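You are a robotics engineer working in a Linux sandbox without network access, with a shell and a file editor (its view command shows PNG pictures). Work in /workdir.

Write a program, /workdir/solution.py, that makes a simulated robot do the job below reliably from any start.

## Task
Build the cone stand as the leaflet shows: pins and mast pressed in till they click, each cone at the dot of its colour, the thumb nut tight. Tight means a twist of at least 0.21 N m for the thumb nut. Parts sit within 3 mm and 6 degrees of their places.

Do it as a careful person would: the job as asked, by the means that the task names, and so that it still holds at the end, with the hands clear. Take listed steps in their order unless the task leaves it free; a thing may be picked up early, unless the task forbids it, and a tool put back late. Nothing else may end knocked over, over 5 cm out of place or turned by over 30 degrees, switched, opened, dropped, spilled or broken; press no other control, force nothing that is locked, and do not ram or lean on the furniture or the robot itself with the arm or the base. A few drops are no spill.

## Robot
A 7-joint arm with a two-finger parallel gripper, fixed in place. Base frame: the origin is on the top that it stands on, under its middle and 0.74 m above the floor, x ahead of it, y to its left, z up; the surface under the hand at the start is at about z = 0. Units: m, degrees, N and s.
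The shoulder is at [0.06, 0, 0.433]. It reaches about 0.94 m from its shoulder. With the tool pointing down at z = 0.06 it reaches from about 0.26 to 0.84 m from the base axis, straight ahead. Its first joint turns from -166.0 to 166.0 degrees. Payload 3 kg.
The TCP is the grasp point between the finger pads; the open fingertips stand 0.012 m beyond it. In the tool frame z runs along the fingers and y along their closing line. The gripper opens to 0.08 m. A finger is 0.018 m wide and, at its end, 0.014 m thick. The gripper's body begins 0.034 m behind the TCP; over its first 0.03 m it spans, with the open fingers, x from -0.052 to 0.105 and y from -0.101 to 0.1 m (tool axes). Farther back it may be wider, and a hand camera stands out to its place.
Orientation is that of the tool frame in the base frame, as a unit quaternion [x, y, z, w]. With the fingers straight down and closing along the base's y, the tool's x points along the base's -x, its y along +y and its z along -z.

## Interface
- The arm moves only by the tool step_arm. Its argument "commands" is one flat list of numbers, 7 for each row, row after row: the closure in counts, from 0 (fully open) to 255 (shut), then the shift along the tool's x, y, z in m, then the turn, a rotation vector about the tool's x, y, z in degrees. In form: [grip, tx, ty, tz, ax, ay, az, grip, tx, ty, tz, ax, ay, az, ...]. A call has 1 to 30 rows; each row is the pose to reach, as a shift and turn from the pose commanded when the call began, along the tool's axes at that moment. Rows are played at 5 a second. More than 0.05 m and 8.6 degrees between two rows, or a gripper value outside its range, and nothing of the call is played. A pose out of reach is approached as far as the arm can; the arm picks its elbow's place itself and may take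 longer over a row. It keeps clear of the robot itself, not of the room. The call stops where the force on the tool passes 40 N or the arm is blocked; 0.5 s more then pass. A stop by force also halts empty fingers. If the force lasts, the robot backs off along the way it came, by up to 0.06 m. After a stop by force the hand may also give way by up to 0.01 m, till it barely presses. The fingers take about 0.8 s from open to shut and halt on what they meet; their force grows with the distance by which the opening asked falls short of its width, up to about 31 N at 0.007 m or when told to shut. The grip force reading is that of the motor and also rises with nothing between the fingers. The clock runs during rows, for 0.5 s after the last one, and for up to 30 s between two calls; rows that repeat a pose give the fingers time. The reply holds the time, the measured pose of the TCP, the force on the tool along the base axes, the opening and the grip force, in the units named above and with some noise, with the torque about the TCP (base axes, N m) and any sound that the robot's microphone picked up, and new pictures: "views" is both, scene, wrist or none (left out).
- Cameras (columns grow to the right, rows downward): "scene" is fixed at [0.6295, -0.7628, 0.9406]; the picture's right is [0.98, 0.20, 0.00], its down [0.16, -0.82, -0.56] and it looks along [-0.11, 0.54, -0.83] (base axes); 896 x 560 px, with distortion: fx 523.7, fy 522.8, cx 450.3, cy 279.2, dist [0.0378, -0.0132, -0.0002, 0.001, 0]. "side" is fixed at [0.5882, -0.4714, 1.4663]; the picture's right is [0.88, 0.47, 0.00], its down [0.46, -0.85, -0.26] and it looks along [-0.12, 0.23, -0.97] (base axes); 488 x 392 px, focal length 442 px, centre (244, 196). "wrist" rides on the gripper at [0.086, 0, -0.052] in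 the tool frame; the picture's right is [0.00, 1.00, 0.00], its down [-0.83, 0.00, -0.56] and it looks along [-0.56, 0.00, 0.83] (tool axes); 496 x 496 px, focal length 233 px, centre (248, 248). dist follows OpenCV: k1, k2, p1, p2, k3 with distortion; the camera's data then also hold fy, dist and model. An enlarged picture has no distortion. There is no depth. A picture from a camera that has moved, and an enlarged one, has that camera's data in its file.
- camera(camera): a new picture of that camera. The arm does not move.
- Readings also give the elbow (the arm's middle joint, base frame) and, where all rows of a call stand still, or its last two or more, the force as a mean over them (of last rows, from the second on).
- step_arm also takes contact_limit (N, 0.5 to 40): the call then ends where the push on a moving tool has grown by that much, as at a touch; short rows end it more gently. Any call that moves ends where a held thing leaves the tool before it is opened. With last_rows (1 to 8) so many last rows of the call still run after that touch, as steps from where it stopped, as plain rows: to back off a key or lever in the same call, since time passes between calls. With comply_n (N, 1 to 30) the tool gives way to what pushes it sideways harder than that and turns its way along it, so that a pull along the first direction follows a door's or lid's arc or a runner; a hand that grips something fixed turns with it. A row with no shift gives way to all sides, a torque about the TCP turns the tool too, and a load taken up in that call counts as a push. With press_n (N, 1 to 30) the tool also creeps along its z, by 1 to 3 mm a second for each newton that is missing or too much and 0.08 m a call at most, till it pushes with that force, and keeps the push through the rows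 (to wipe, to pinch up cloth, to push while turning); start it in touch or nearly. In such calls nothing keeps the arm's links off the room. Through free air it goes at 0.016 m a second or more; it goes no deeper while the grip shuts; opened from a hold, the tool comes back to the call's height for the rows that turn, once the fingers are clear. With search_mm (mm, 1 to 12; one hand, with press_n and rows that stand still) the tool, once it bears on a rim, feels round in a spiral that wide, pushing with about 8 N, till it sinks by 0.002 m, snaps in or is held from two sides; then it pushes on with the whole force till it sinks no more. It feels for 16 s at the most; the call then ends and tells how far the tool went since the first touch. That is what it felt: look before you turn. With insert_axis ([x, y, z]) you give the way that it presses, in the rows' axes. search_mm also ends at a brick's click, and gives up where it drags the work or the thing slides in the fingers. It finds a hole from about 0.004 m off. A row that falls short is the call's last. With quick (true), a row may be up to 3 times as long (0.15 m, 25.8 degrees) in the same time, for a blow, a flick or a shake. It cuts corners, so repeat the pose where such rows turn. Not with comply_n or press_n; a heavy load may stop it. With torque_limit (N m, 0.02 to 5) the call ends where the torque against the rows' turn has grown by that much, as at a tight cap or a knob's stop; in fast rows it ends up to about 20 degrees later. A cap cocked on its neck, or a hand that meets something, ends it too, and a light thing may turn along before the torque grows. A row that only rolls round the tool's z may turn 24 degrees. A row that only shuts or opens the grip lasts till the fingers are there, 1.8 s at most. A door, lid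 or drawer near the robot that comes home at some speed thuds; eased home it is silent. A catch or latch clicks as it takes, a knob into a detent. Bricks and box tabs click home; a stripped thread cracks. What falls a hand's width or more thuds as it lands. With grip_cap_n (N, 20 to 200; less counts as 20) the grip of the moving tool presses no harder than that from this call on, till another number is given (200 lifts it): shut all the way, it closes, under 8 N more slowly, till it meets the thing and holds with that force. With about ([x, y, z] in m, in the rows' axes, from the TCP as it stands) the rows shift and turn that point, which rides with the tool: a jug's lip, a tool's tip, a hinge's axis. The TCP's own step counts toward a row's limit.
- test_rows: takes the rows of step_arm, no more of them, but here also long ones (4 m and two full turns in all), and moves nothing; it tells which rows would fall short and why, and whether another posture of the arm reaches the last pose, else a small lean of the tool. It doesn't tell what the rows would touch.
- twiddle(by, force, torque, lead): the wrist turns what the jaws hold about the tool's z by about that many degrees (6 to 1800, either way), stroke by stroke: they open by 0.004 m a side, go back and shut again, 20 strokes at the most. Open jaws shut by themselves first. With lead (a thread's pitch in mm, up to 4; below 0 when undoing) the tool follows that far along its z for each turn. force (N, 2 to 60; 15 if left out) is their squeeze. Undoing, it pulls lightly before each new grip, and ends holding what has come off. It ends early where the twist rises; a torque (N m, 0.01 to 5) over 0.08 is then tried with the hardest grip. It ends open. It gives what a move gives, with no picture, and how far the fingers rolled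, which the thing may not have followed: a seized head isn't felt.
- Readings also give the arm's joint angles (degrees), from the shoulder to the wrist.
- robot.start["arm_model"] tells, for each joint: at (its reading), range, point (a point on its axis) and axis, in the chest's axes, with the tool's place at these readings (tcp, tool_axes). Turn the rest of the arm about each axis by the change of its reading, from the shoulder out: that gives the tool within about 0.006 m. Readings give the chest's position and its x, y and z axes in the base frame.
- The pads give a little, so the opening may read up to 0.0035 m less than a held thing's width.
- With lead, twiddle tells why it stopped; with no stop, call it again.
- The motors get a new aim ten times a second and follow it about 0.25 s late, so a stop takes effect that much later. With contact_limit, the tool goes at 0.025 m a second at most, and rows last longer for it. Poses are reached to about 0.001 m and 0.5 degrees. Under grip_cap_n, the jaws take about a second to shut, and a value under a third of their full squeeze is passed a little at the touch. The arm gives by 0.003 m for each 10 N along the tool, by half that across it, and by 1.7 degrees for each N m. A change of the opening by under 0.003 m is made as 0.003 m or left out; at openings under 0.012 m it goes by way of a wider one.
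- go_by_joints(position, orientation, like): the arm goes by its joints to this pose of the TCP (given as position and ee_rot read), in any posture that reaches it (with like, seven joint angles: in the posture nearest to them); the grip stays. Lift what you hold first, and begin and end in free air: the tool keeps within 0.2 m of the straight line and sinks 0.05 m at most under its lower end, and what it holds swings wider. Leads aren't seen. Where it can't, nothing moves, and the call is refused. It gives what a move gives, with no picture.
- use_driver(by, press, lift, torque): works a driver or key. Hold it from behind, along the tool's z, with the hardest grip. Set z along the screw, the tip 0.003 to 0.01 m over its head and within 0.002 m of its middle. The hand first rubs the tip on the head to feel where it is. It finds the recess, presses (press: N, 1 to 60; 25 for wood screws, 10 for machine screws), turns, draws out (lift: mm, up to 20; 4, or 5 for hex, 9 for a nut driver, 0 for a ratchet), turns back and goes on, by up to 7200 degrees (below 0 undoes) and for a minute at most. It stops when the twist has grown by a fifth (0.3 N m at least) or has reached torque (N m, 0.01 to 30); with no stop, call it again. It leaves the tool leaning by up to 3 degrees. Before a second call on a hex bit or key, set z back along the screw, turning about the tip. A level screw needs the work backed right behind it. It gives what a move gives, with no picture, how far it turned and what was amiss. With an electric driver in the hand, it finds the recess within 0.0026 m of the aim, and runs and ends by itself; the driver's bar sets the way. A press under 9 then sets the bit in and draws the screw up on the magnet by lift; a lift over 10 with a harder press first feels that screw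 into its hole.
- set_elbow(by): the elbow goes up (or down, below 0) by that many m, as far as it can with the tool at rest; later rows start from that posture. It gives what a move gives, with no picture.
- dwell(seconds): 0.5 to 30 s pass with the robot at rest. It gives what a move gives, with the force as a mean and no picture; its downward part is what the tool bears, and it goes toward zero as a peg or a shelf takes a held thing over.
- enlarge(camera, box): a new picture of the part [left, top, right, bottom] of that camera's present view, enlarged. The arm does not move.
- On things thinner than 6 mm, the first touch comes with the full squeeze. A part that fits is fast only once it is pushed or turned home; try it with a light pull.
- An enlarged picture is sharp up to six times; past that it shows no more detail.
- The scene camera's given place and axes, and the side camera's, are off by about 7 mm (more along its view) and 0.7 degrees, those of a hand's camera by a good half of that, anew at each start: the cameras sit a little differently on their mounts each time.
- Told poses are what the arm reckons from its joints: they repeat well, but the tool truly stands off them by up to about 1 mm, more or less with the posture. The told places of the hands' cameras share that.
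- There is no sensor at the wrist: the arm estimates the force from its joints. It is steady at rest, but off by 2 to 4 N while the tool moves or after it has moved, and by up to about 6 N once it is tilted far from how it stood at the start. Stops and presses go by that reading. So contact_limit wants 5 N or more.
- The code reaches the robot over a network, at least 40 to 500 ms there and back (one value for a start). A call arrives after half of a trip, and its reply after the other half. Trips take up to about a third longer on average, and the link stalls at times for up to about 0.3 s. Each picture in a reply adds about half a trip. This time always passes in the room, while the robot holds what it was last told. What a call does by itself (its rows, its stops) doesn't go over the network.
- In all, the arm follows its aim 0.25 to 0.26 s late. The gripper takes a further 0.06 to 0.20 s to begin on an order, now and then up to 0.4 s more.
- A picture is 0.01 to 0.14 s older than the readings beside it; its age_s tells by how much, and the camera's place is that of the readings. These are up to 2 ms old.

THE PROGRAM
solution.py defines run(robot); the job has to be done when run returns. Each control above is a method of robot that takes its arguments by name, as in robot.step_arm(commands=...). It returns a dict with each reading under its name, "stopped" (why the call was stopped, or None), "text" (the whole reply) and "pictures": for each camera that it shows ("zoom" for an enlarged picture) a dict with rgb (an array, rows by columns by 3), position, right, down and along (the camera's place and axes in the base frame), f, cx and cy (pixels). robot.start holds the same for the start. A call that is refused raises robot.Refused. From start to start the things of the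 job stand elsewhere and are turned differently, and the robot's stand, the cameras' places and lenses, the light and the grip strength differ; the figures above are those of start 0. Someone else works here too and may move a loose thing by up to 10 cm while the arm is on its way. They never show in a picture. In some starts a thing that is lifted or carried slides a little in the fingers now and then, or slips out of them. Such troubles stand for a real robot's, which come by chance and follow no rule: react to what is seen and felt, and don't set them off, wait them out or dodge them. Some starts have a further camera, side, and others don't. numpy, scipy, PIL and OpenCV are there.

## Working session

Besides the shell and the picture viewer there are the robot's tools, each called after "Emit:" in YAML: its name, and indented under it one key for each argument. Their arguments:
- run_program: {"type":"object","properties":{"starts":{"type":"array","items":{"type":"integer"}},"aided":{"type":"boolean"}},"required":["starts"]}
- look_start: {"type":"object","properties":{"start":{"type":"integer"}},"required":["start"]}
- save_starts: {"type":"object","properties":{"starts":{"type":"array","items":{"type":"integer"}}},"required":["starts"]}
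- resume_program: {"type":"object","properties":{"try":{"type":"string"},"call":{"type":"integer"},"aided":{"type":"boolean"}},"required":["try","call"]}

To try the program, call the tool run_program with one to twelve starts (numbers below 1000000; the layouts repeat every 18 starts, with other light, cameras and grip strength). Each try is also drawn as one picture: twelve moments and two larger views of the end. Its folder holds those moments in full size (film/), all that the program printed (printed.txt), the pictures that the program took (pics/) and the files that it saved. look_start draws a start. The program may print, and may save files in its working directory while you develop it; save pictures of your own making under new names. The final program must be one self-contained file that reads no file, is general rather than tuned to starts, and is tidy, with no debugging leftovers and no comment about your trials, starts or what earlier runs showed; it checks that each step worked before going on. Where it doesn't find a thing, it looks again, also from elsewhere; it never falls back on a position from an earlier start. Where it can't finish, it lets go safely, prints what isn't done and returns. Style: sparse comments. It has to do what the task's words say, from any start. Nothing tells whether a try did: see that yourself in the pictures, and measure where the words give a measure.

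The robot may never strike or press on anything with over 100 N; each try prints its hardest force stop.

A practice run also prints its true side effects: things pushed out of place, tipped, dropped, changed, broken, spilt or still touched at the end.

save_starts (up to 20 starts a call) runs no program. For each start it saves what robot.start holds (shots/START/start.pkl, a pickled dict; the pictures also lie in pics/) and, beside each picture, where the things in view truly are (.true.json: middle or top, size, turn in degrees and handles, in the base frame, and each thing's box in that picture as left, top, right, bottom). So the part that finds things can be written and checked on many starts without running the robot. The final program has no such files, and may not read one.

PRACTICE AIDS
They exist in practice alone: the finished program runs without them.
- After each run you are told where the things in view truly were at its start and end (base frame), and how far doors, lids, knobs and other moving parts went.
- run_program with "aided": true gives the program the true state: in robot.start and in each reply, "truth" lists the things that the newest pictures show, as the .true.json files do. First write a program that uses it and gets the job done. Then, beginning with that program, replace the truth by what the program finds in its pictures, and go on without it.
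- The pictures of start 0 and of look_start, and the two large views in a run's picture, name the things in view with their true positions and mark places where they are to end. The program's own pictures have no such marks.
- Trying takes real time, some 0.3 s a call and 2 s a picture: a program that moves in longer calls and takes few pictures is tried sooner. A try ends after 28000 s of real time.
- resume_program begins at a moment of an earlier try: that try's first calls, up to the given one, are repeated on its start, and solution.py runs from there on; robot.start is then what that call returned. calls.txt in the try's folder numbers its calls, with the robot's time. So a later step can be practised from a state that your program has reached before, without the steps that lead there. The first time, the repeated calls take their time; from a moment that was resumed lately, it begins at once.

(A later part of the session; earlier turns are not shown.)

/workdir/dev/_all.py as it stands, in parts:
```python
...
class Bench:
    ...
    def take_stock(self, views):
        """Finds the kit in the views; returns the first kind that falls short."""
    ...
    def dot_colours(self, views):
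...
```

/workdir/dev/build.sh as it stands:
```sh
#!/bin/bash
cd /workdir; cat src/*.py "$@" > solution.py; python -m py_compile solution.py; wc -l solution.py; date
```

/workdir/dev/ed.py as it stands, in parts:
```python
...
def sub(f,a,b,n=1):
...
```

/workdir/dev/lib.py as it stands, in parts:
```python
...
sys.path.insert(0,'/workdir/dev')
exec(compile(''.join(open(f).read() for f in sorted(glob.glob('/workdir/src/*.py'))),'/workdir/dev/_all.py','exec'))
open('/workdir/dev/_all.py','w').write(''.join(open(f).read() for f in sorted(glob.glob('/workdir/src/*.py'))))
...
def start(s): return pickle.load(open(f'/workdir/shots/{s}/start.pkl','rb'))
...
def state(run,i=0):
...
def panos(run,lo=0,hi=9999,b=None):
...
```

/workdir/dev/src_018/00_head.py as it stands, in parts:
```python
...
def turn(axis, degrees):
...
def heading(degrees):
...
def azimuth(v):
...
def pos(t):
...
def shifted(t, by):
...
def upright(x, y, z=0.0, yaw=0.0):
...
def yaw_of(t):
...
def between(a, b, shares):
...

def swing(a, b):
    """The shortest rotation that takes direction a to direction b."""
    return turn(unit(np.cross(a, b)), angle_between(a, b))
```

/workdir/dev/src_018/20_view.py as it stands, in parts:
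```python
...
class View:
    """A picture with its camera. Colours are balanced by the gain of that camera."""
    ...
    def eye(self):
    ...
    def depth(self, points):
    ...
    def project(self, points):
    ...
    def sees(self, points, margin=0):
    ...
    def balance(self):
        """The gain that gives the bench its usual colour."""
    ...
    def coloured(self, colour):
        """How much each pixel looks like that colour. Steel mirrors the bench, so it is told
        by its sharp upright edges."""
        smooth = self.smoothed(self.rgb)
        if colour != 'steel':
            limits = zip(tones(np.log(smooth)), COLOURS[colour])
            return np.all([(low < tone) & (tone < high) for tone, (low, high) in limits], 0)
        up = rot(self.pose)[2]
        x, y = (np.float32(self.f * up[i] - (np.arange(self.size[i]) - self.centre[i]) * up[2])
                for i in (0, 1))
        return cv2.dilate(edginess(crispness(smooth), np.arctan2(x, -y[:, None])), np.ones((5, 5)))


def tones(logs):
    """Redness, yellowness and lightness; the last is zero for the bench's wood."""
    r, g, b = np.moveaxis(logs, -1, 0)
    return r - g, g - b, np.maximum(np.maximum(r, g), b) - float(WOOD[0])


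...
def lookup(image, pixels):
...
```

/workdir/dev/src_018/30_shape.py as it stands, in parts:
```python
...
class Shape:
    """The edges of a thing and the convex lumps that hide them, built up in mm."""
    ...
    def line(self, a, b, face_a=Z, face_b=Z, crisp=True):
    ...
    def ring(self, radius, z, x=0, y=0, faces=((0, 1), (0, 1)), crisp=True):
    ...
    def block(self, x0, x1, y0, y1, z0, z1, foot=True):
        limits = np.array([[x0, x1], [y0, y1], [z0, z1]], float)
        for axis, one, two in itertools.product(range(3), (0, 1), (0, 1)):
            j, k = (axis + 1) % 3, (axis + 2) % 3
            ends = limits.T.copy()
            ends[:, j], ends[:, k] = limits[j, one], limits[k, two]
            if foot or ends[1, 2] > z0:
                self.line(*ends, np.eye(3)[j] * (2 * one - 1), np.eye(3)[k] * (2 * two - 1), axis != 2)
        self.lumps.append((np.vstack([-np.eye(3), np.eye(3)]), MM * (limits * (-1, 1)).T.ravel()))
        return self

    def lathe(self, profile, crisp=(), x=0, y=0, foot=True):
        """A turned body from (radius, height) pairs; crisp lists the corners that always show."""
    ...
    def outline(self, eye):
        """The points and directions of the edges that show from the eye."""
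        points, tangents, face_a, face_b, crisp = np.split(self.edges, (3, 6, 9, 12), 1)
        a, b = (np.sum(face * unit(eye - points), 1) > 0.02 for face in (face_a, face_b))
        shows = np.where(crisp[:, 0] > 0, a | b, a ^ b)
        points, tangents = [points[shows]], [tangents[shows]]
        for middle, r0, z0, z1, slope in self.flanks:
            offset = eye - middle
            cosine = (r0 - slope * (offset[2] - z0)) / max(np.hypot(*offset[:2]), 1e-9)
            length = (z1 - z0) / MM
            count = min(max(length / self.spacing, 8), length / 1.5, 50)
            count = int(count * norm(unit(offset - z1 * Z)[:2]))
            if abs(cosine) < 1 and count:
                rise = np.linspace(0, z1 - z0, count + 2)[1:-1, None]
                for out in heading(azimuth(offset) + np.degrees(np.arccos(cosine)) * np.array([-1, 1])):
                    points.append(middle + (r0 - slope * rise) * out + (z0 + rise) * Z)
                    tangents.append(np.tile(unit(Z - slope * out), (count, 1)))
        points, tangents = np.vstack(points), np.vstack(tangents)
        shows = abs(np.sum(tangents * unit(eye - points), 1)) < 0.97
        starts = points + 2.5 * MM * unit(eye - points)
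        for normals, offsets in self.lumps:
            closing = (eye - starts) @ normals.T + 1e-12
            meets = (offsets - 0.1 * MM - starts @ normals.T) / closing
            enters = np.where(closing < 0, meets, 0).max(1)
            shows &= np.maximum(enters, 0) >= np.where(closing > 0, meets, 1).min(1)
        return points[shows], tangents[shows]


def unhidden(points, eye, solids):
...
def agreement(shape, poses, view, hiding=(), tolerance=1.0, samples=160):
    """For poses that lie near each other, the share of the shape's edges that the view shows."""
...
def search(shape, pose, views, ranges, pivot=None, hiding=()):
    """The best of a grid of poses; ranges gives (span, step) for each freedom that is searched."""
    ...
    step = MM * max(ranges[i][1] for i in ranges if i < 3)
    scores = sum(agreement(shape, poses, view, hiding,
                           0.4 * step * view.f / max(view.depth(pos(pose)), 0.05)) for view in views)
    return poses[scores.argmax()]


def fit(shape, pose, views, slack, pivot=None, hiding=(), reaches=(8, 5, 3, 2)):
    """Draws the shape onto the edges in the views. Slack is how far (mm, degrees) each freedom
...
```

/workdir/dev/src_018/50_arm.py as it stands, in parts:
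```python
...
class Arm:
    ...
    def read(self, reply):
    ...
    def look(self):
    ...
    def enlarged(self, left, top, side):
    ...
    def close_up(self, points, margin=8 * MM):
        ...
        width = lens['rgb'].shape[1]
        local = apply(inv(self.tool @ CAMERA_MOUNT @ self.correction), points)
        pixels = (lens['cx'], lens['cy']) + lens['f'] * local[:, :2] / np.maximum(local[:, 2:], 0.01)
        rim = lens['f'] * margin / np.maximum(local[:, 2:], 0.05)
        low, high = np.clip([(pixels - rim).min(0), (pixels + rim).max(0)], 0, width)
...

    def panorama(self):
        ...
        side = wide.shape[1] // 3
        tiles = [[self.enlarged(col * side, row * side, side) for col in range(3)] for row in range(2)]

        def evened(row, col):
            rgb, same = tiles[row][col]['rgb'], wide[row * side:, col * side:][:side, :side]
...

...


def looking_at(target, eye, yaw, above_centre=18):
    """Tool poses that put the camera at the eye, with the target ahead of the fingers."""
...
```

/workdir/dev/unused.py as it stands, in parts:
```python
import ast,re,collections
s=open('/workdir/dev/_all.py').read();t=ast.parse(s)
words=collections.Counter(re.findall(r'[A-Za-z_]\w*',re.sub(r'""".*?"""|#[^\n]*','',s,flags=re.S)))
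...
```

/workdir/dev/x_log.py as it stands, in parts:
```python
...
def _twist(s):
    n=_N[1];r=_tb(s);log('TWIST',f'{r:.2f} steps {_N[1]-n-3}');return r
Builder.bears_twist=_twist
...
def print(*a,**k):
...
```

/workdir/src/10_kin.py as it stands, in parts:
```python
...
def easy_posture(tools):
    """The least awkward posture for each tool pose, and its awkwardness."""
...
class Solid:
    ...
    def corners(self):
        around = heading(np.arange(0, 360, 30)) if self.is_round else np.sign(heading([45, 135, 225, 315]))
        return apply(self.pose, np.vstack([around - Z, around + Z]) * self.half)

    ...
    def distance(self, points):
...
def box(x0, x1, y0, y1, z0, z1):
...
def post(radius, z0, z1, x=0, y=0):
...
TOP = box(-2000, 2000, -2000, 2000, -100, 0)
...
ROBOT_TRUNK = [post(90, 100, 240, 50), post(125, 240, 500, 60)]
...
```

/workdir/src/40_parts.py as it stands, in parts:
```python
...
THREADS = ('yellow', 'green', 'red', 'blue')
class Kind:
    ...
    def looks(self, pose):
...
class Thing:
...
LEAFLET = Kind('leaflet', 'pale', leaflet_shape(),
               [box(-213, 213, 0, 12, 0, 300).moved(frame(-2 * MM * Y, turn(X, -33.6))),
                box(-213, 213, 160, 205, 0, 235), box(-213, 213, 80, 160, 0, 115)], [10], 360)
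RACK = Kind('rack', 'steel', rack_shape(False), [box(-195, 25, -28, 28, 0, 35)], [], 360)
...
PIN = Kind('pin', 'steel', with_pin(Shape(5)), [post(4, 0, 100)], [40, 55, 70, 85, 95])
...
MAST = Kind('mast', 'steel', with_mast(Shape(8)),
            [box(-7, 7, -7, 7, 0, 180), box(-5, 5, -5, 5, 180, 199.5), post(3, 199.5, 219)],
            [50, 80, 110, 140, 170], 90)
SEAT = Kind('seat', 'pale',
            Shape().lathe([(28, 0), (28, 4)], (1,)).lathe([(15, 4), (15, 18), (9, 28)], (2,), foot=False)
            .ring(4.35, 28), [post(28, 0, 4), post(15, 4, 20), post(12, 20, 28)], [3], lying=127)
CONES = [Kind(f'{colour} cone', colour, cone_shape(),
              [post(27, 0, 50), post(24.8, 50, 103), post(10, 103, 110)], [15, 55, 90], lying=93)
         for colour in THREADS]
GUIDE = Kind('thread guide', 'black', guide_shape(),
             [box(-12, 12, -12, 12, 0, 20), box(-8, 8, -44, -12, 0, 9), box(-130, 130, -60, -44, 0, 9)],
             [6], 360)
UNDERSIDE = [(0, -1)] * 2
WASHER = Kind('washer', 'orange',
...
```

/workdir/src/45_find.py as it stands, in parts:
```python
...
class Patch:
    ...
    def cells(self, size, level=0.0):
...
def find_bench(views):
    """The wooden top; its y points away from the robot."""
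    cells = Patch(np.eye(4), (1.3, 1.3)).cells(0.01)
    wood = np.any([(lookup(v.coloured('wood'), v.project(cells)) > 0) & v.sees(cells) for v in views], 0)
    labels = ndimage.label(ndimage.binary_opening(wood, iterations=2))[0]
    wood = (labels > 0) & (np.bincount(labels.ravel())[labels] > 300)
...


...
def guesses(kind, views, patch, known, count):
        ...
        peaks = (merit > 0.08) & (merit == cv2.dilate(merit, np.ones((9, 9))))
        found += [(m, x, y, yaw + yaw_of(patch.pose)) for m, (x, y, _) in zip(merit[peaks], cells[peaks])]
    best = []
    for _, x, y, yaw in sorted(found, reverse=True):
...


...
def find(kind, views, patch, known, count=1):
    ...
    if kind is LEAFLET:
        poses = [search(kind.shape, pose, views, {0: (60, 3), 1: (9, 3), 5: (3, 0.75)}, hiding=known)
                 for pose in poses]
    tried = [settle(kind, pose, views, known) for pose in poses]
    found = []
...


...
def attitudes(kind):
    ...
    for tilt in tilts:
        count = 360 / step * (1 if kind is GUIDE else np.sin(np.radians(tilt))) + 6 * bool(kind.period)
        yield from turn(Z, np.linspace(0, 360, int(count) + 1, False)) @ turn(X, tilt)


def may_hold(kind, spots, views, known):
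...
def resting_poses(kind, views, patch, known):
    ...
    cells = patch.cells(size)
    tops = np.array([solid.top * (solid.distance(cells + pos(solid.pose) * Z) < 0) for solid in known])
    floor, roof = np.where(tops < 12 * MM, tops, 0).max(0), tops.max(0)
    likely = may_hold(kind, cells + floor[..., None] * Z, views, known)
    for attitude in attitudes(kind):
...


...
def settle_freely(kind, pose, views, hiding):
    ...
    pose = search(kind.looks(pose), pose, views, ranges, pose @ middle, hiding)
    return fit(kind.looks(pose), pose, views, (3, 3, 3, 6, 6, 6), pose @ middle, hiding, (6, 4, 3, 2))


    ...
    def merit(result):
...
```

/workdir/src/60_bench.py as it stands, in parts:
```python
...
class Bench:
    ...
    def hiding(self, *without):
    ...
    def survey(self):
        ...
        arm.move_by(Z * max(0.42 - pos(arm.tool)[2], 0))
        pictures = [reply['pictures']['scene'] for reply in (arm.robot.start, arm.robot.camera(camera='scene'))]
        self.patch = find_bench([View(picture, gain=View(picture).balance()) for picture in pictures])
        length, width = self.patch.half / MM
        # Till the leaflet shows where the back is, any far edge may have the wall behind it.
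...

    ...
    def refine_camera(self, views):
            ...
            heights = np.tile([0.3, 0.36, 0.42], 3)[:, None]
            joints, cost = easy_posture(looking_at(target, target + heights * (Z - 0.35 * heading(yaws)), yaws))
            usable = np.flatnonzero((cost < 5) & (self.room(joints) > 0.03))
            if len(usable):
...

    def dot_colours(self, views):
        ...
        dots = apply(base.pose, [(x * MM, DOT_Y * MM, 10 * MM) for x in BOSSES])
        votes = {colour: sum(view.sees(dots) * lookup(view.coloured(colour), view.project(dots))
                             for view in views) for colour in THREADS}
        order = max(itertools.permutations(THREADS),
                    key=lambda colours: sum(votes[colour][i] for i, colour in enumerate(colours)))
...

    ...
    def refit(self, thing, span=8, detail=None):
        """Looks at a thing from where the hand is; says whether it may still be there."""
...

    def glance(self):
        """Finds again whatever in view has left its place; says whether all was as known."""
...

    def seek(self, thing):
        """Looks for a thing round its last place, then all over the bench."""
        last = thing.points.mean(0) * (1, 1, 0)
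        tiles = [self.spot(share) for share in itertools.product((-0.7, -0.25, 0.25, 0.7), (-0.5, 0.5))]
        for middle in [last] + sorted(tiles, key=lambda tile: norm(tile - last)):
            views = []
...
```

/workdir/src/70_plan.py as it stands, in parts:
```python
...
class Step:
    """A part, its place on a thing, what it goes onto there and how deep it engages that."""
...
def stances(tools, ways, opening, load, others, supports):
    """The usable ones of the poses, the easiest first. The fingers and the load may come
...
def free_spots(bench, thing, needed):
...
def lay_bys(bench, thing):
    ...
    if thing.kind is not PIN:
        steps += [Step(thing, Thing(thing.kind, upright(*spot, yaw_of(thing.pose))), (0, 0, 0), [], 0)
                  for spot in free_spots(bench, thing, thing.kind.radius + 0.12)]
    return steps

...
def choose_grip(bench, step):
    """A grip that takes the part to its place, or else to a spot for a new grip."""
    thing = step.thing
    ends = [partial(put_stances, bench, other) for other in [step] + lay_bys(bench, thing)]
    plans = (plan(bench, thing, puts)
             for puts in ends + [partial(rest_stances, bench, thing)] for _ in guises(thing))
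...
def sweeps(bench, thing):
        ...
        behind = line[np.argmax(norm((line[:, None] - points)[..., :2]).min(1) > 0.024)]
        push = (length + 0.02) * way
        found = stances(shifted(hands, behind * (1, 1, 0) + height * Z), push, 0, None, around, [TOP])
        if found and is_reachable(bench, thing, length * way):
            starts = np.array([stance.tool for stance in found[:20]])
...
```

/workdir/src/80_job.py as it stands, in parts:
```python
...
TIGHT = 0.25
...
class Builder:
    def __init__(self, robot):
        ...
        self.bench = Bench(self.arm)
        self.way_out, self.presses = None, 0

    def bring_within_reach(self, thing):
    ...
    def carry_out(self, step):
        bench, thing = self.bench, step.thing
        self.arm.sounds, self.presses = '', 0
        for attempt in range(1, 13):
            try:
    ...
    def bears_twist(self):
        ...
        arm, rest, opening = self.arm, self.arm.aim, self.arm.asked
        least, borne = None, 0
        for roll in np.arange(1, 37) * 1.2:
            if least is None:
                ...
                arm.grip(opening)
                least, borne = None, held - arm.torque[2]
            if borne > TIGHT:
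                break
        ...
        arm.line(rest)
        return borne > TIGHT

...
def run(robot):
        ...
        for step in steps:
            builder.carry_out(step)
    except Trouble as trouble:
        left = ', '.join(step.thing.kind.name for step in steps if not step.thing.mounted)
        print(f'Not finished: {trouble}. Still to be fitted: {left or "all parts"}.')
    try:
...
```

```bash
cd /workdir && cat > /tmp/e.py <<'EOF'
import sys;sys.path.insert(0,'/workdir/dev')
from ed import sub,between
between('src/00_head.py','def swing(a, b):','','')
sub('src/10_kin.py','''        around = heading(np.arange(0, 360, 30)) if self.is_round else np.sign(heading([45, 135, 225, 315]))
''','''        circle, square = heading(np.arange(0, 360, 30)), np.sign(heading([45, 135, 225, 315]))
        around = circle if self.is_round else square
''')
sub('src/30_shape.py','''                self.line(*ends, np.eye(3)[j] * (2 * one - 1), np.eye(3)[k] * (2 * two - 1), axis != 2)
''','''                faces = np.eye(3)[j] * (2 * one - 1), np.eye(3)[k] * (2 * two - 1)
                self.line(*ends, *faces, axis != 2)
''')
sub('src/30_shape.py','''                for out in heading(azimuth(offset) + np.degrees(np.arccos(cosine)) * np.array([-1, 1])):
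''','''                aside = np.degrees(np.arccos(cosine))
                for out in heading(azimuth(offset) + np.array([-aside, aside])):
''')
sub('src/30_shape.py','''    scores = sum(agreement(shape, poses, view, hiding,
                           0.4 * step * view.f / max(view.depth(pos(pose)), 0.05)) for view in views)
''','''    scores = 0
    for view in views:
        tolerance = 0.4 * step * view.f / max(view.depth(pos(pose)), 0.05)
        scores += agreement(shape, poses, view, hiding, tolerance)
''')
sub('src/40_parts.py','''            Shape().lathe([(28, 0), (28, 4)], (1,)).lathe([(15, 4), (15, 18), (9, 28)], (2,), foot=False)
            .ring(4.35, 28), [post(28, 0, 4), post(15, 4, 20), post(12, 20, 28)], [3], lying=127)
''','''            Shape().lathe([(28, 0), (28, 4)], (1,))
            .lathe([(15, 4), (15, 18), (9, 28)], (2,), foot=False).ring(4.35, 28),
            [post(28, 0, 4), post(15, 4, 20), post(12, 20, 28)], [3], lying=127)
''')
sub('src/40_parts.py','''             [box(-12, 12, -12, 12, 0, 20), box(-8, 8, -44, -12, 0, 9), box(-130, 130, -60, -44, 0, 9)],
             [6], 360)
''','''             [box(-12, 12, -12, 12, 0, 20), box(-8, 8, -44, -12, 0, 9),
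              box(-130, 130, -60, -44, 0, 9)], [6], 360)
''')
sub('src/45_find.py','''    wood = np.any([(lookup(v.coloured('wood'), v.project(cells)) > 0) & v.sees(cells) for v in views], 0)
''','''    wood = np.any([view.shows('wood', cells) for view in views], 0)
''')
sub('src/20_view.py','''def tones(logs):''','''    def shows(self, colour, points):
        return self.sees(points) & lookup(self.coloured(colour), self.project(points))


def tones(logs):''')
sub('src/20_view.py','''np.ones((5, 5)))


    def shows''','''np.ones((5, 5)))

    def shows''')
sub('src/45_find.py','''        found += [(m, x, y, yaw + yaw_of(patch.pose)) for m, (x, y, _) in zip(merit[peaks], cells[peaks])]
''','''        found += [(peak, x, y, yaw + yaw_of(patch.pose))
                  for peak, (x, y, _) in zip(merit[peaks], cells[peaks])]
''')
sub('src/45_find.py','''        poses = [search(kind.shape, pose, views, {0: (60, 3), 1: (9, 3), 5: (3, 0.75)}, hiding=known)
                 for pose in poses]
''','''        ranges = {0: (60, 3), 1: (9, 3), 5: (3, 0.75)}
        poses = [search(kind.shape, pose, views, ranges, hiding=known) for pose in poses]
''')
sub('src/45_find.py','''        count = 360 / step * (1 if kind is GUIDE else np.sin(np.radians(tilt))) + 6 * bool(kind.period)
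        yield from turn(Z, np.linspace(0, 360, int(count) + 1, False)) @ turn(X, tilt)
''','''        count = 360 / step * (1 if kind is GUIDE else np.sin(np.radians(tilt)))
        count = int(count) + (7 if kind.period else 1)
        yield from turn(Z, np.linspace(0, 360, count, False)) @ turn(X, tilt)
''')
sub('src/45_find.py','''    tops = np.array([solid.top * (solid.distance(cells + pos(solid.pose) * Z) < 0) for solid in known])
''','''    tops = np.array([solid.top * (solid.distance(cells + pos(solid.pose) * Z) < 0)
                     for solid in known])
''')
sub('src/45_find.py','''    return fit(kind.looks(pose), pose, views, (3, 3, 3, 6, 6, 6), pose @ middle, hiding, (6, 4, 3, 2))
''','''    slack = (3, 3, 3, 6, 6, 6)
    return fit(kind.looks(pose), pose, views, slack, pose @ middle, hiding, (6, 4, 3, 2))
''')
sub('src/50_arm.py','''        pixels = (lens['cx'], lens['cy']) + lens['f'] * local[:, :2] / np.maximum(local[:, 2:], 0.01)
''','''        flat = local[:, :2] / np.maximum(local[:, 2:], 0.01)
        pixels = (lens['cx'], lens['cy']) + lens['f'] * flat
''')
sub('src/50_arm.py','''        tiles = [[self.enlarged(col * side, row * side, side) for col in range(3)] for row in range(2)]
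''','''        tiles = [[self.enlarged(col * side, row * side, side) for col in range(3)]
                 for row in range(2)]
''')
sub('src/60_bench.py','''        pictures = [reply['pictures']['scene'] for reply in (arm.robot.start, arm.robot.camera(camera='scene'))]
        self.patch = find_bench([View(picture, gain=View(picture).balance()) for picture in pictures])
''','''        replies = arm.robot.start, arm.robot.camera(camera='scene')
        scenes = [reply['pictures']['scene'] for reply in replies]
        self.patch = find_bench([View(scene, gain=View(scene).balance()) for scene in scenes])
''')
sub('src/60_bench.py','''            joints, cost = easy_posture(looking_at(target, target + heights * (Z - 0.35 * heading(yaws)), yaws))
''','''            eyes = target + heights * (Z - 0.35 * heading(yaws))
            joints, cost = easy_posture(looking_at(target, eyes, yaws))
''')
between('src/60_bench.py','''    def glance(self):''','''    def seek(self, thing):''','''    def seems_gone(self, thing, view):
        points = np.vstack([0.6 * solid.points() + 0.4 * pos(solid.pose) for solid in thing.solids])
        seen = view.sees(points, 4) & unhidden(points, view.eye, self.hiding(thing) + ROBOT_TRUNK)
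        return seen.mean() > 0.5 and view.shows(thing.kind.colour, points[seen]).mean() < 0.5

    def glance(self):
        """Finds again whatever in view has left its place."""
        view = self.arm.look()
        loose = [thing for thing in self.things
                 if thing.kind.colour != 'steel' and thing.kind is not LEAFLET and not thing.mounted]
        strays = [thing for thing in loose if self.seems_gone(thing, view) and not self.refit(thing)]
        for thing in strays:
            self.seek(thing)

''')
sub('src/60_bench.py','''        loose = [thing for thing in self.things
                 if thing.kind.colour != 'steel' and thing.kind is not LEAFLET and not thing.mounted]
        strays = [thing for thing in loose if self.seems_gone(thing, view) and not self.refit(thing)]
''','''        loose = [thing for thing in self.things
                 if not (thing.mounted or thing.kind in (LEAFLET, RACK, PIN, MAST))]
        strays = [thing for thing in loose
                  if self.seems_gone(thing, view) and not self.refit(thing)]
''')
sub('src/60_bench.py','''        tiles = [self.spot(share) for share in itertools.product((-0.7, -0.25, 0.25, 0.7), (-0.5, 0.5))]
''','''        tiles = [self.spot((x, y)) for x in (-0.7, -0.25, 0.25, 0.7) for y in (-0.5, 0.5)]
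''')
sub('src/60_bench.py','''        votes = {colour: sum(view.sees(dots) * lookup(view.coloured(colour), view.project(dots))
                             for view in views) for colour in THREADS}
''','''        votes = {colour: sum(view.shows(colour, dots) for view in views) for colour in THREADS}
''')
sub('src/70_plan.py','''        steps += [Step(thing, Thing(thing.kind, upright(*spot, yaw_of(thing.pose))), (0, 0, 0), [], 0)
                  for spot in free_spots(bench, thing, thing.kind.radius + 0.12)]
''','''        for spot in free_spots(bench, thing, thing.kind.radius + 0.12):
            site = Thing(thing.kind, upright(*spot, yaw_of(thing.pose)))
            steps.append(Step(thing, site, (0, 0, 0), [], 0))
''')
sub('src/70_plan.py','''        push = (length + 0.02) * way
        found = stances(shifted(hands, behind * (1, 1, 0) + height * Z), push, 0, None, around, [TOP])
''','''        starts, push = shifted(hands, behind * (1, 1, 0) + height * Z), (length + 0.02) * way
        found = stances(starts, push, 0, None, around, [TOP])
''')
sub('src/80_job.py','''        bench, thing = self.bench, step.thing
        self.arm.sounds, self.presses = '', 0
''','''        thing = step.thing
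        self.arm.sounds, self.presses = '', 0
''')
sub('src/80_job.py','''        self.way_out, self.presses = None, 0
''','''        self.way_out, self.presses, self.twist = None, 0, 0
''')
sub('src/80_job.py','''        least, borne = None, 0
''','''        least, self.twist = None, 0
''')
sub('src/80_job.py','''                least, borne = None, held - arm.torque[2]
            if borne > TIGHT:''','''                least, self.twist = None, held - arm.torque[2]
            if self.twist > TIGHT:''')
sub('src/80_job.py','return borne > TIGHT','return self.twist > TIGHT')
sub('src/80_job.py','''            builder.carry_out(step)
    except Trouble as trouble:
''','''            builder.carry_out(step)
        print(f'The stand is built; the thumb nut bore a twist of {builder.twist:.2f} N m.')
    except Exception as trouble:
''')
import glob
for f in sorted(glob.glob('/workdir/src/*.py')):
    s=open(f).read().strip('\n')
    open(f,'w').write(s+('\n' if '80_' in f else '\n\n\n'))
EOF
python /tmp/e.py; awk 'length>100 {print FILENAME":"FNR":"$0}' src/*.py; cat src/*.py > /tmp/all.py; python -m py_compile /tmp/all.py; wc -l /tmp/fall.txt; grep -E "!" /tmp/fall.txt
```

```text
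50 /tmp/fall.txt
 15 14 wash t0 [0.45 0.27 0.01] NONE![0.45 0.27 0.01] 10s
 18 14 wash t0 [ 0.5  -0.16  0.01] NONE![ 0.5  -0.16  0.01] 3s
 26 13 thre t0 [0.55 0.3  0.02] aside-red () NONE![0.56 0.26 0.01] 27s
 33 14 wash t0 [0.41 0.33 0.01] NONE![0.41 0.33 0.01] 3s
 35 1 pin t90 [0.41 0.43 0.  ] NONE![0.41 0.48 0.  ] 9s
 36 6 seat t127 [ 0.56 -0.23  0.03] NONE![ 0.55 -0.23  0.03] 5s
 39 15 thum t0 [ 0.22 -0.58  0.02] NONE![ 0.22 -0.58  0.01] 3s
```

```bash
cd /workdir && cat dev/t_map.py | head -30
```

```text
_m=__name__;__name__='x';exec(open('/workdir/dev/t_fall.py').read());__name__=_m
def topview(b,th,half=.25,n=320,c=None):
    im=np.full((n,n,3),255,np.uint8);c=th.points.mean(0) if c is None else c
    def px(P): return np.stack([n/2-(P[:,1]-c[1])/half*n/2,n/2-(P[:,0]-c[0])/half*n/2],1).astype(np.int32)
    for S,col in [(b.fixed,(200,200,255)),(ROBOT_STAND,(200,255,200))]+[([s],(int(220-min(s.corners()[:,2].max(),.22)*900),)*3) for s in sorted(solids_of(t for t in b.things if t is not th),key=lambda s:s.corners()[:,2].max())]+[(th.solids,(255,0,0))]:
        for s in S: cv2.fillConvexPoly(im,cv2.convexHull(px(s.corners())),col)
    cv2.line(im,(n//2,n//2),tuple(map(int,px((c-.06*unit(c))[None])[0])),(0,160,0),1)
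    return im
if __name__=='__main__':
    L=eval(sys.argv[1]);save('a',[topview(b,st.thing) for b,st,_,_ in map(setup,L)],8,240,labels=[str(s) for s in L])
```

```bash
cd /workdir && sleep 500; grep -E "!" /tmp/fall.txt | cut -c1-4 | tr '\n' ',' > /tmp/ids; wc -l /tmp/fall.txt; python dev/t_map.py "[$(cat /tmp/ids)]"
```

```text
100 /tmp/fall.txt
```

View /workdir/v/a.png

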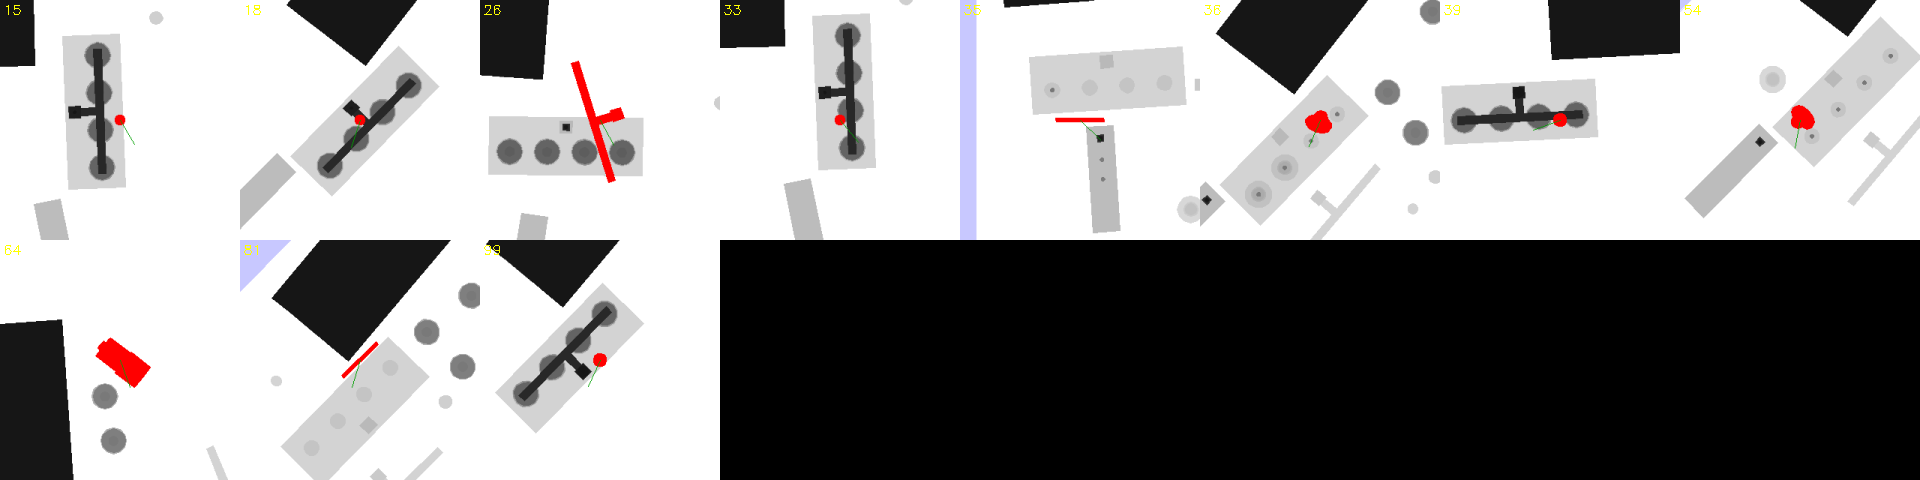

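```bash
cd /workdir && grep -h FINISH runs/018*/log.txt; sed -i "s/log('TWIST',f'{r:.2f} steps/log('TWIST',f'{s.twist:.2f} steps/" dev/x_log.py; cat src/*.py > dev/_all.py; python dev/unused.py; timeout 400 python dev/t_plan.py 3 5; dev/build.sh dev/x_log.py
```

```text
 837 FINISH sim 1275 real 1837 cpu 270 rss 326
 845 FINISH sim 1312 real 2003 cpu 455 rss 328
2058 FINISH sim 1914 real 2218 cpu 640 rss 309
 815 FINISH sim 1286 real 1867 cpu 281 rss 325
1189 FINISH sim 1466 real 1638 cpu 387 rss 353
1045 FINISH sim 1683 real 2213 cpu 356 rss 334
def run
 3  pin:-24:9+1  89s
 5 early blue early gree early wash 79s
2355 solution.py
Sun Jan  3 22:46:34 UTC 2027
```

```bash
cd /workdir && cat > /tmp/t.py <<'EOF'
exec(open('/workdir/dev/lib.py').read())
run='018_start429';b=state(run,0);V=panos(run,0,90,b);print(len(V),b.dot_colours(V))
print([ (t.kind.name[:3],bool(b.seems_gone(t,V[2]))) for t in b.things if t.kind not in (LEAFLET,RACK,PIN,MAST)])
s=start(0)['pictures']['scene'];p=find_bench([View(s,gain=View(s).balance())]);print(p.half,pos(p.pose))
b.arm.correction=np.eye(4);print(b.take_stock(V[:4]),len(b.things))
EOF
python /tmp/t.py
```

```text
8 ('yellow', 'green', 'red', 'blue')
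[('bas', False), ('yel', False), ('gre', False), ('red', False), ('blu', False), ('thr', False), ('sea', False), ('sea', False), ('sea', False), ('sea', False), ('was', False), ('thu', False)]
[0.6223 0.3924] [ 0.4875 -0.2125  0.    ]
None 19
```

Emit:
run_program:
  starts: [540,562,582,603,622,646,665,669]

```text
start 540: the program ran to its end; ended at 949 s after 576 calls; force stops 0; side effects: none; picture: runs/019_start540/film.png
truly, at the start (base frame, m): cone stand base middle [0.5, -0.174, 0.019], turned -44.0 degrees; cone seat middle [0.279, -0.028, 0.014], turned -78.0 degrees; yellow overlock cone middle [0.626, -0.557, 0.055], turned 34.0 degrees; cone seat middle [0.18, 0.202, 0.014], turned -174.0 degrees; green overlock cone middle [0.536, -0.428, 0.055], turned -159.0 degrees; cone seat middle [0.432, 0.24, 0.014], turned 64.0 degrees; red overlock cone middle [0.789, -0.464, 0.055], turned -37.0 degrees; cone seat middle [0.526, -0.019, 0.014], turned 66.0 degrees; blue overlock cone middle [0.62, -0.37, 0.055], turned -144.0 degrees; thread guide middle [0.384, -0.244, 0.01], turned -40.0 degrees; thick washer middle [0.377, -0.422, 0.004], turned -84.0 degrees; spool pin middle [0.279, 0.124, 0.055], turned -45.0 degrees; spool pin middle [0.308, 0.096, 0.055], turned -45.0 degrees; spool pin middle [0.336, 0.067, 0.055], turned -45.0 degrees; spool pin middle [0.364, 0.039, 0.055], turned -45.0 degrees; square mast middle [0.396, 0.007, 0.115], turned -45.0 degrees
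truly, at the end (base frame, m): cone stand base middle [0.5, -0.174, 0.019], turned -44.0 degrees; cone seat middle [0.464, -0.155, 0.04], turned -127.0 degrees; yellow overlock cone middle [0.408, -0.101, 0.085], turned -129.0 degrees; cone seat middle [0.519, -0.21, 0.04], turned -16.0 degrees; green overlock cone middle [0.463, -0.156, 0.085], turned -172.0 degrees; cone seat middle [0.408, -0.1, 0.04], turned 89.0 degrees; red overlock cone middle [0.519, -0.21, 0.085], turned 160.0 degrees; cone seat middle [0.575, -0.264, 0.04], turned 38.0 degrees; blue overlock cone middle [0.575, -0.265, 0.085], turned 113.0 degrees; thread guide middle [0.511, -0.162, 0.2], turned -45.0 degrees; thick washer middle [0.528, -0.145, 0.214], turned 30.0 degrees; square mast middle [0.528, -0.145, 0.12], turned -134.0 degrees; thumb nut middle [0.528, -0.145, 0.225], turned -68.0 degrees
572 The stand is built; the thumb nut bore a twist of 0.33 N m.

start 562: the program ran to its end; ended at 1014 s after 606 calls; force stops 0; side effects: none; picture: runs/019_start562/film.png
truly, at the start (base frame, m): cone stand base middle [0.479, 0.24, 0.019], turned -9.0 degrees; cone seat middle [0.222, 0.202, 0.014], turned -81.0 degrees; yellow overlock cone middle [0.83, 0.156, 0.055], turned 59.0 degrees; cone seat middle [0.418, -0.063, 0.014], turned 127.0 degrees; green overlock cone middle [0.727, -0.014, 0.055], turned 69.0 degrees; cone seat middle [0.225, 0.38, 0.014], turned 38.0 degrees; red overlock cone middle [0.84, 0.289, 0.055], turned -22.0 degrees; cone seat middle [0.19, 0.493, 0.014], turned 1.0 degrees; blue overlock cone middle [0.709, 0.255, 0.055], turned -141.0 degrees; thread guide middle [0.404, 0.097, 0.01], turned 3.0 degrees; thick washer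 middle [0.572, 0.052, 0.004], turned 127.0 degrees; spool pin middle [0.06, 0.285, 0.055], turned 0.0 degrees; spool pin middle [0.1, 0.285, 0.055], turned 0.0 degrees; spool pin middle [0.14, 0.285, 0.055], turned 0.0 degrees; spool pin middle [0.18, 0.285, 0.055], turned 0.0 degrees; square mast middle [0.225, 0.285, 0.115], turned 0.0 degrees
truly, at the end (base frame, m): cone stand base middle [0.479, 0.24, 0.019], turned -9.0 degrees; cone seat middle [0.361, 0.246, 0.04], turned 53.0 degrees; yellow overlock cone middle [0.361, 0.247, 0.085], turned 35.0 degrees; cone seat middle [0.593, 0.211, 0.04], turned 66.0 degrees; green overlock cone middle [0.438, 0.234, 0.085], turned -104.0 degrees; cone seat middle [0.515, 0.222, 0.04], turned 75.0 degrees; red overlock cone middle [0.516, 0.222, 0.085], turned 165.0 degrees; cone seat middle [0.438, 0.234, 0.04], turned 60.0 degrees; blue overlock cone middle [0.593, 0.211, 0.085], turned -75.0 degrees; thread guide middle [0.481, 0.256, 0.2], turned -9.0 degrees; thick washer middle [0.485, 0.28, 0.214], turned 95.0 degrees; spool pin middle [0.361, 0.246, 0.06], turned -114.0 degrees; spool pin middle [0.438, 0.234, 0.06], turned 38.0 degrees; spool pin middle [0.516, 0.222, 0.06], turned -114.0 degrees; spool pin middle [0.593, 0.21, 0.06], turned -144.0 degrees; square mast middle [0.485, 0.28, 0.12], turned -99.0 degrees
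604 The stand is built; the thumb nut bore a twist of 0.28 N m.

start 582: the program ran to its end; ended at 1216 s after 723 calls; force stops 0; side effects: none; picture: runs/019_start582/film.png
truly, at the start (base frame, m): cone stand base middle [0.628, 0.004, 0.019], turned -160.0 degrees; cone seat middle [0.262, -0.062, 0.014], turned 145.0 degrees; yellow overlock cone middle [0.737, -0.488, 0.055], turned 65.0 degrees; cone seat middle [0.529, 0.176, 0.014], turned -44.0 degrees; green overlock cone middle [0.534, -0.458, 0.055], turned -155.0 degrees; cone seat middle [0.374, 0.344, 0.014], turned -92.0 degrees; red overlock cone middle [0.805, -0.437, 0.055], turned -62.0 degrees; cone seat middle [0.449, 0.207, 0.014], turned -53.0 degrees; blue overlock cone middle [0.795, -0.32, 0.055], turned 113.0 degrees; thread guide middle [0.449, -0.271, 0.01], turned 44.0 degrees; thick washer middle [0.39, -0.149, 0.004], turned 132.0 degrees; spool pin middle [0.244, 0.145, 0.055], turned -22.0 degrees; spool pin middle [0.281, 0.13, 0.055], turned -22.0 degrees; spool pin middle [0.318, 0.115, 0.055], turned -22.0 degrees; spool pin middle [0.355, 0.099, 0.055], turned -22.0 degrees; square mast middle [0.397, 0.082, 0.115], turned -22.0 degrees
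truly, at the end (base frame, m): cone stand base middle [0.628, 0.004, 0.019], turned -160.0 degrees; cone seat middle [0.734, 0.055, 0.04], turned -30.0 degrees; yellow overlock cone middle [0.734, 0.055, 0.085], turned 80.0 degrees; cone seat middle [0.66, 0.028, 0.04], turned -101.0 degrees; green overlock cone middle [0.661, 0.029, 0.085], turned -131.0 degrees; cone seat middle [0.587, 0.003, 0.04], turned -119.0 degrees; red overlock cone middle [0.587, 0.003, 0.085], turned 52.0 degrees; cone seat middle [0.514, -0.024, 0.04], turned 125.0 degrees; blue overlock cone middle [0.514, -0.024, 0.085], turned 133.0 degrees; thread guide middle [0.634, -0.011, 0.2], turned -161.0 degrees; thick washer middle [0.641, -0.034, 0.214], turned -130.0 degrees; square mast middle [0.641, -0.033, 0.12], turned 19.0 degrees; thumb nut middle [0.641, -0.033, 0.225], turned -62.0 degrees
341 yellow cone: lifting it was stopped: stopped in row 7: the held thing left the tool; the c
445 green cone: it does not go down
594 washer: lifting it was stopped: stopped in row 8: the held thing left the tool; the comman
719 The stand is built; the thumb nut bore a twist of 0.42 N m.

start 603: the program ran to its end; ended at 1107 s after 686 calls; force stops 0; side effects: none; picture: runs/019_start603/film.png
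truly, at the start (base frame, m): cone stand base middle [0.524, -0.171, 0.019], turned 135.0 degrees; cone seat middle [0.301, -0.291, 0.014], turned -150.0 degrees; yellow overlock cone middle [0.651, -0.534, 0.055], turned 27.0 degrees; cone seat middle [0.156, -0.31, 0.014], turned 35.0 degrees; green overlock cone middle [0.617, -0.395, 0.055], turned 36.0 degrees; cone seat middle [0.241, 0.057, 0.014], turned -49.0 degrees; red overlock cone middle [0.765, -0.413, 0.055], turned 97.0 degrees; cone seat middle [0.237, -0.083, 0.014], turned -159.0 degrees; blue overlock cone middle [0.69, -0.32, 0.055], turned 175.0 degrees; thread guide middle [0.372, -0.236, 0.01], turned -45.0 degrees; thick washer middle [0.588, -0.007, 0.004], turned 84.0 degrees; spool pin middle [0.238, 0.21, 0.055], turned -46.0 degrees; spool pin middle [0.266, 0.181, 0.055], turned -46.0 degrees; spool pin middle [0.294, 0.152, 0.055], turned -46.0 degrees; spool pin middle [0.321, 0.124, 0.055], turned -46.0 degrees; square mast middle [0.353, 0.091, 0.115], turned -46.0 degrees
truly, at the end (base frame, m): cone stand base middle [0.524, -0.171, 0.019], turned 135.0 degrees; cone seat middle [0.449, -0.08, 0.04], turned 0.0 degrees; yellow overlock cone middle [0.615, -0.244, 0.085], turned -109.0 degrees; cone seat middle [0.615, -0.244, 0.04], turned -33.0 degrees; green overlock cone middle [0.56, -0.188, 0.085], turned -39.0 degrees; cone seat middle [0.56, -0.189, 0.04], turned -110.0 degrees; red overlock cone middle [0.504, -0.135, 0.085], turned 89.0 degrees; cone seat middle [0.504, -0.134, 0.04], turned -145.0 degrees; blue overlock cone middle [0.449, -0.08, 0.085], turned 69.0 degrees; thread guide middle [0.512, -0.182, 0.2], turned 135.0 degrees; thick washer middle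 [0.495, -0.199, 0.214], turned 68.0 degrees; spool pin middle [0.615, -0.244, 0.06], turned -96.0 degrees; spool pin middle [0.56, -0.189, 0.06], turned -105.0 degrees; spool pin middle [0.504, -0.135, 0.06], turned 98.0 degrees; spool pin middle [0.449, -0.08, 0.06], turned -142.0 degrees; square mast middle [0.495, -0.199, 0.12], turned -135.0 degrees
478 thread guide: it is no longer where it was
684 The stand is built; the thumb nut bore a twist of 0.34 N m.

start 622: the program ran to its end; ended at 1012 s after 610 calls; force stops 0; side effects: none; picture: runs/019_start622/film.png
truly, at the start (base frame, m): cone stand base middle [0.443, 0.45, 0.019], turned -89.0 degrees; cone seat middle [0.19, 0.193, 0.014], turned 35.0 degrees; yellow overlock cone middle [0.862, 0.261, 0.055], turned 121.0 degrees; cone seat middle [0.295, 0.037, 0.014], turned -165.0 degrees; green overlock cone middle [0.617, 0.327, 0.055], turned -85.0 degrees; cone seat middle [0.29, 0.4, 0.014], turned -128.0 degrees; red overlock cone middle [0.818, 0.362, 0.055], turned -71.0 degrees; cone seat middle [0.398, 0.077, 0.014], turned -77.0 degrees; blue overlock cone middle [0.725, 0.344, 0.055], turned 55.0 degrees; thread guide middle [0.603, 0.069, 0.01], turned -158.0 degrees; thick washer middle [0.384, 0.239, 0.004], turned -176.0 degrees; spool pin middle [0.033, 0.326, 0.055], turned 25.0 degrees; spool pin middle [0.07, 0.343, 0.055], turned 25.0 degrees; spool pin middle [0.106, 0.36, 0.055], turned 25.0 degrees; spool pin middle [0.142, 0.377, 0.055], turned 25.0 degrees; square mast middle [0.183, 0.396, 0.115], turned 25.0 degrees
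truly, at the end (base frame, m): cone stand base middle [0.443, 0.45, 0.019], turned -89.0 degrees; cone seat middle [0.428, 0.566, 0.04], turned -175.0 degrees; yellow overlock cone middle [0.428, 0.567, 0.085], turned 134.0 degrees; cone seat middle [0.43, 0.489, 0.04], turned 97.0 degrees; green overlock cone middle [0.43, 0.489, 0.085], turned -39.0 degrees; cone seat middle [0.432, 0.411, 0.04], turned -46.0 degrees; red overlock cone middle [0.432, 0.411, 0.085], turned -61.0 degrees; cone seat middle [0.434, 0.333, 0.04], turned -136.0 degrees; blue overlock cone middle [0.434, 0.332, 0.085], turned -140.0 degrees; thread guide middle [0.46, 0.45, 0.2], turned -89.0 degrees; thick washer middle [0.484, 0.451, 0.214], turned -19.0 degrees; spool pin middle [0.429, 0.567, 0.06], turned -166.0 degrees; spool pin middle [0.43, 0.489, 0.06], turned 45.0 degrees; spool pin middle [0.432, 0.411, 0.06], turned 129.0 degrees; spool pin middle [0.434, 0.333, 0.06], turned 91.0 degrees; square mast middle [0.483, 0.451, 0.12], turned 1.0 degrees
608 The stand is built; the thumb nut bore a twist of 0.28 N m.

start 646: the program ran to its end; ended at 1107 s after 641 calls; force stops 0; side effects: none; picture: runs/019_start646/film.png
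truly, at the start (base frame, m): cone stand base middle [0.527, 0.275, 0.019], turned 0.0 degrees; cone seat middle [0.17, 0.095, 0.014], turned -32.0 degrees; yellow overlock cone middle [0.857, 0.119, 0.055], turned -159.0 degrees; cone seat middle [0.397, 0.491, 0.014], turned -69.0 degrees; green overlock cone middle [0.763, 0.095, 0.055], turned -14.0 degrees; cone seat middle [0.243, 0.527, 0.014], turned 96.0 degrees; red overlock cone middle [0.883, 0.277, 0.055], turned -20.0 degrees; cone seat middle [0.242, 0.199, 0.014], turned 168.0 degrees; blue overlock cone middle [0.754, 0.209, 0.055], turned -131.0 degrees; thread guide middle [0.364, 0.033, 0.01], turned -164.0 degrees; thick washer middle [0.472, 0.465, 0.004], turned 38.0 degrees; spool pin middle [0.076, 0.329, 0.055], turned -5.0 degrees; spool pin middle [0.116, 0.325, 0.055], turned -5.0 degrees; spool pin middle [0.156, 0.321, 0.055], turned -5.0 degrees; spool pin middle [0.196, 0.318, 0.055], turned -5.0 degrees; square mast middle [0.241, 0.313, 0.115], turned -5.0 degrees
truly, at the end (base frame, m): cone stand base middle [0.527, 0.275, 0.019], turned 0.0 degrees; cone seat middle [0.488, 0.263, 0.04], turned 43.0 degrees; yellow overlock cone middle [0.409, 0.263, 0.085], turned 66.0 degrees; cone seat middle [0.566, 0.263, 0.04], turned 80.0 degrees; green overlock cone middle [0.487, 0.264, 0.085], turned 90.0 degrees; cone seat middle [0.643, 0.263, 0.04], turned -157.0 degrees; red overlock cone middle [0.566, 0.263, 0.085], turned 175.0 degrees; cone seat middle [0.409, 0.263, 0.04], turned -73.0 degrees; blue overlock cone middle [0.643, 0.263, 0.085], turned 63.0 degrees; thread guide middle [0.527, 0.291, 0.2], turned 0.0 degrees; thick washer middle [0.527, 0.316, 0.214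], turned 83.0 degrees; spool pin middle [0.41, 0.263, 0.06], turned -111.0 degrees; spool pin middle [0.566, 0.263, 0.06], turned -61.0 degrees; square mast middle [0.527, 0.315, 0.12], turned -180.0 degrees; thumb nut middle [0.527, 0.315, 0.225], turned 52.0 degrees
294 seat: it is no longer where it was
639 The stand is built; the thumb nut bore a twist of 0.30 N m.

start 665: the program ran to its end; ended at 1227 s after 754 calls; force stops 0; side effects: none; picture: runs/019_start665/film.png
truly, at the start (base frame, m): cone stand base middle [0.49, 0.372, 0.019], turned -86.0 degrees; cone seat middle [0.453, -0.033, 0.014], turned -172.0 degrees; yellow overlock cone middle [0.874, 0.017, 0.055], turned 101.0 degrees; cone seat middle [0.355, -0.02, 0.014], turned 46.0 degrees; green overlock cone middle [0.579, 0.062, 0.055], turned -78.0 degrees; cone seat middle [0.121, 0.336, 0.014], turned -86.0 degrees; red overlock cone middle [0.877, 0.134, 0.055], turned -110.0 degrees; cone seat middle [0.222, 0.199, 0.014], turned 148.0 degrees; blue overlock cone middle [0.794, 0.31, 0.055], turned -15.0 degrees; thread guide middle [0.482, 0.154, 0.01], turned 1.0 degrees; thick washer middle [0.677, 0.18, 0.004], turned -52.0 degrees; spool pin middle [0.205, 0.376, 0.055], turned 4.0 degrees; spool pin middle [0.245, 0.379, 0.055], turned 4.0 degrees; spool pin middle [0.285, 0.382, 0.055], turned 4.0 degrees; spool pin middle [0.325, 0.384, 0.055], turned 4.0 degrees; square mast middle [0.37, 0.387, 0.115], turned 4.0 degrees
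truly, at the end (base frame, m): cone stand base middle [0.49, 0.372, 0.019], turned -86.0 degrees; cone seat middle [0.486, 0.254, 0.04], turned -131.0 degrees; yellow overlock cone middle [0.47, 0.488, 0.085], turned -89.0 degrees; cone seat middle [0.476, 0.41, 0.04], turned 110.0 degrees; green overlock cone middle [0.476, 0.41, 0.085], turned -89.0 degrees; cone seat middle [0.481, 0.332, 0.04], turned -1.0 degrees; red overlock cone middle [0.48, 0.332, 0.085], turned -1.0 degrees; cone seat middle [0.47, 0.488, 0.04], turned 178.0 degrees; blue overlock cone middle [0.486, 0.255, 0.085], turned 94.0 degrees; thread guide middle [0.506, 0.373, 0.2], turned -87.0 degrees; thick washer middle [0.53, 0.374, 0.214], turned 116.0 degrees; spool pin middle [0.47, 0.488, 0.06], turned -132.0 degrees; spool pin middle [0.475, 0.41, 0.06], turned 98.0 degrees; spool pin middle [0.48, 0.332, 0.06], turned 146.0 degrees; spool pin middle [0.486, 0.254, 0.06], turned 86.0 degrees; square mast middle [0.53, 0.374, 0.12], turned 4.0 degrees
160 pin: the arm was stopped on its way: the held thing left the tool; the commanded pose is n
314 seat: it is no longer where it was
464 yellow cone: lifting it was stopped: stopped in row 6: the held thing left the tool; the c
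752 The stand is built; the thumb nut bore a twist of 0.36 N m.

start 669: the program ran to its end; ended at 1362 s after 649 calls; force stops 1, the hardest at 40 N; side effects: none; picture: runs/019_start669/film.png
truly, at the start (base frame, m): cone stand base middle [0.24, -0.492, 0.019], turned -87.0 degrees; cone seat middle [0.217, 0.07, 0.014], turned -81.0 degrees; yellow overlock cone middle [0.059, -0.825, 0.055], turned 56.0 degrees; cone seat middle [0.01, -0.166, 0.014], turned -62.0 degrees; green overlock cone middle [-0.023, -0.557, 0.055], turned 166.0 degrees; cone seat middle [0.363, -0.275, 0.014], turned 176.0 degrees; red overlock cone middle [0.188, -0.849, 0.055], turned 105.0 degrees; cone seat middle [0.102, -0.242, 0.014], turned -177.0 degrees; blue overlock cone middle [0.124, -0.722, 0.055], turned -76.0 degrees; thread guide middle [0.016, -0.362, 0.01], turned 19.0 degrees; thick washer middle [0.252, -0.741, 0.004], turned -16.0 degrees; spool pin middle [0.2, -0.062, 0.055], turned -71.0 degrees; spool pin middle [0.212, -0.1, 0.055], turned -71.0 degrees; spool pin middle [0.225, -0.138, 0.055], turned -71.0 degrees; spool pin middle [0.238, -0.176, 0.055], turned -71.0 degrees; square mast middle [0.252, -0.219, 0.115], turned -71.0 degrees
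truly, at the end (base frame, m): cone stand base middle [0.24, -0.492, 0.019], turned -87.0 degrees; cone seat middle [0.234, -0.61, 0.04], turned -153.0 degrees; yellow overlock cone middle [0.223, -0.377, 0.085], turned -137.0 degrees; cone seat middle [0.226, -0.454, 0.04], turned 13.0 degrees; green overlock cone middle [0.226, -0.454, 0.085], turned 154.0 degrees; cone seat middle [0.222, -0.377, 0.04], turned 14.0 degrees; red overlock cone middle [0.23, -0.533, 0.085], turned -58.0 degrees; cone seat middle [0.229, -0.532, 0.04], turned 52.0 degrees; blue overlock cone middle [0.234, -0.611, 0.085], turned -28.0 degrees; thread guide middle [0.256, -0.492, 0.2], turned -87.0 degrees; thick washer middle [0.28, -0.491, 0.214], turned 91.0 degrees; spool pin middle [0.222, -0.376, 0.06], turned -114.0 degrees; spool pin middle [0.226, -0.454, 0.06], turned -57.0 degrees; spool pin middle [0.23, -0.532, 0.06], turned 65.0 degrees; spool pin middle [0.234, -0.61, 0.06], turned 108.0 degrees; square mast middle [0.28, -0.49, 0.12], turned -87.0 degrees
132 pin: the arm was stopped on its way: the held thing left the tool; the commanded pose is n
643 The stand is built; the thumb nut bore a twist of 0.35 N m.
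```

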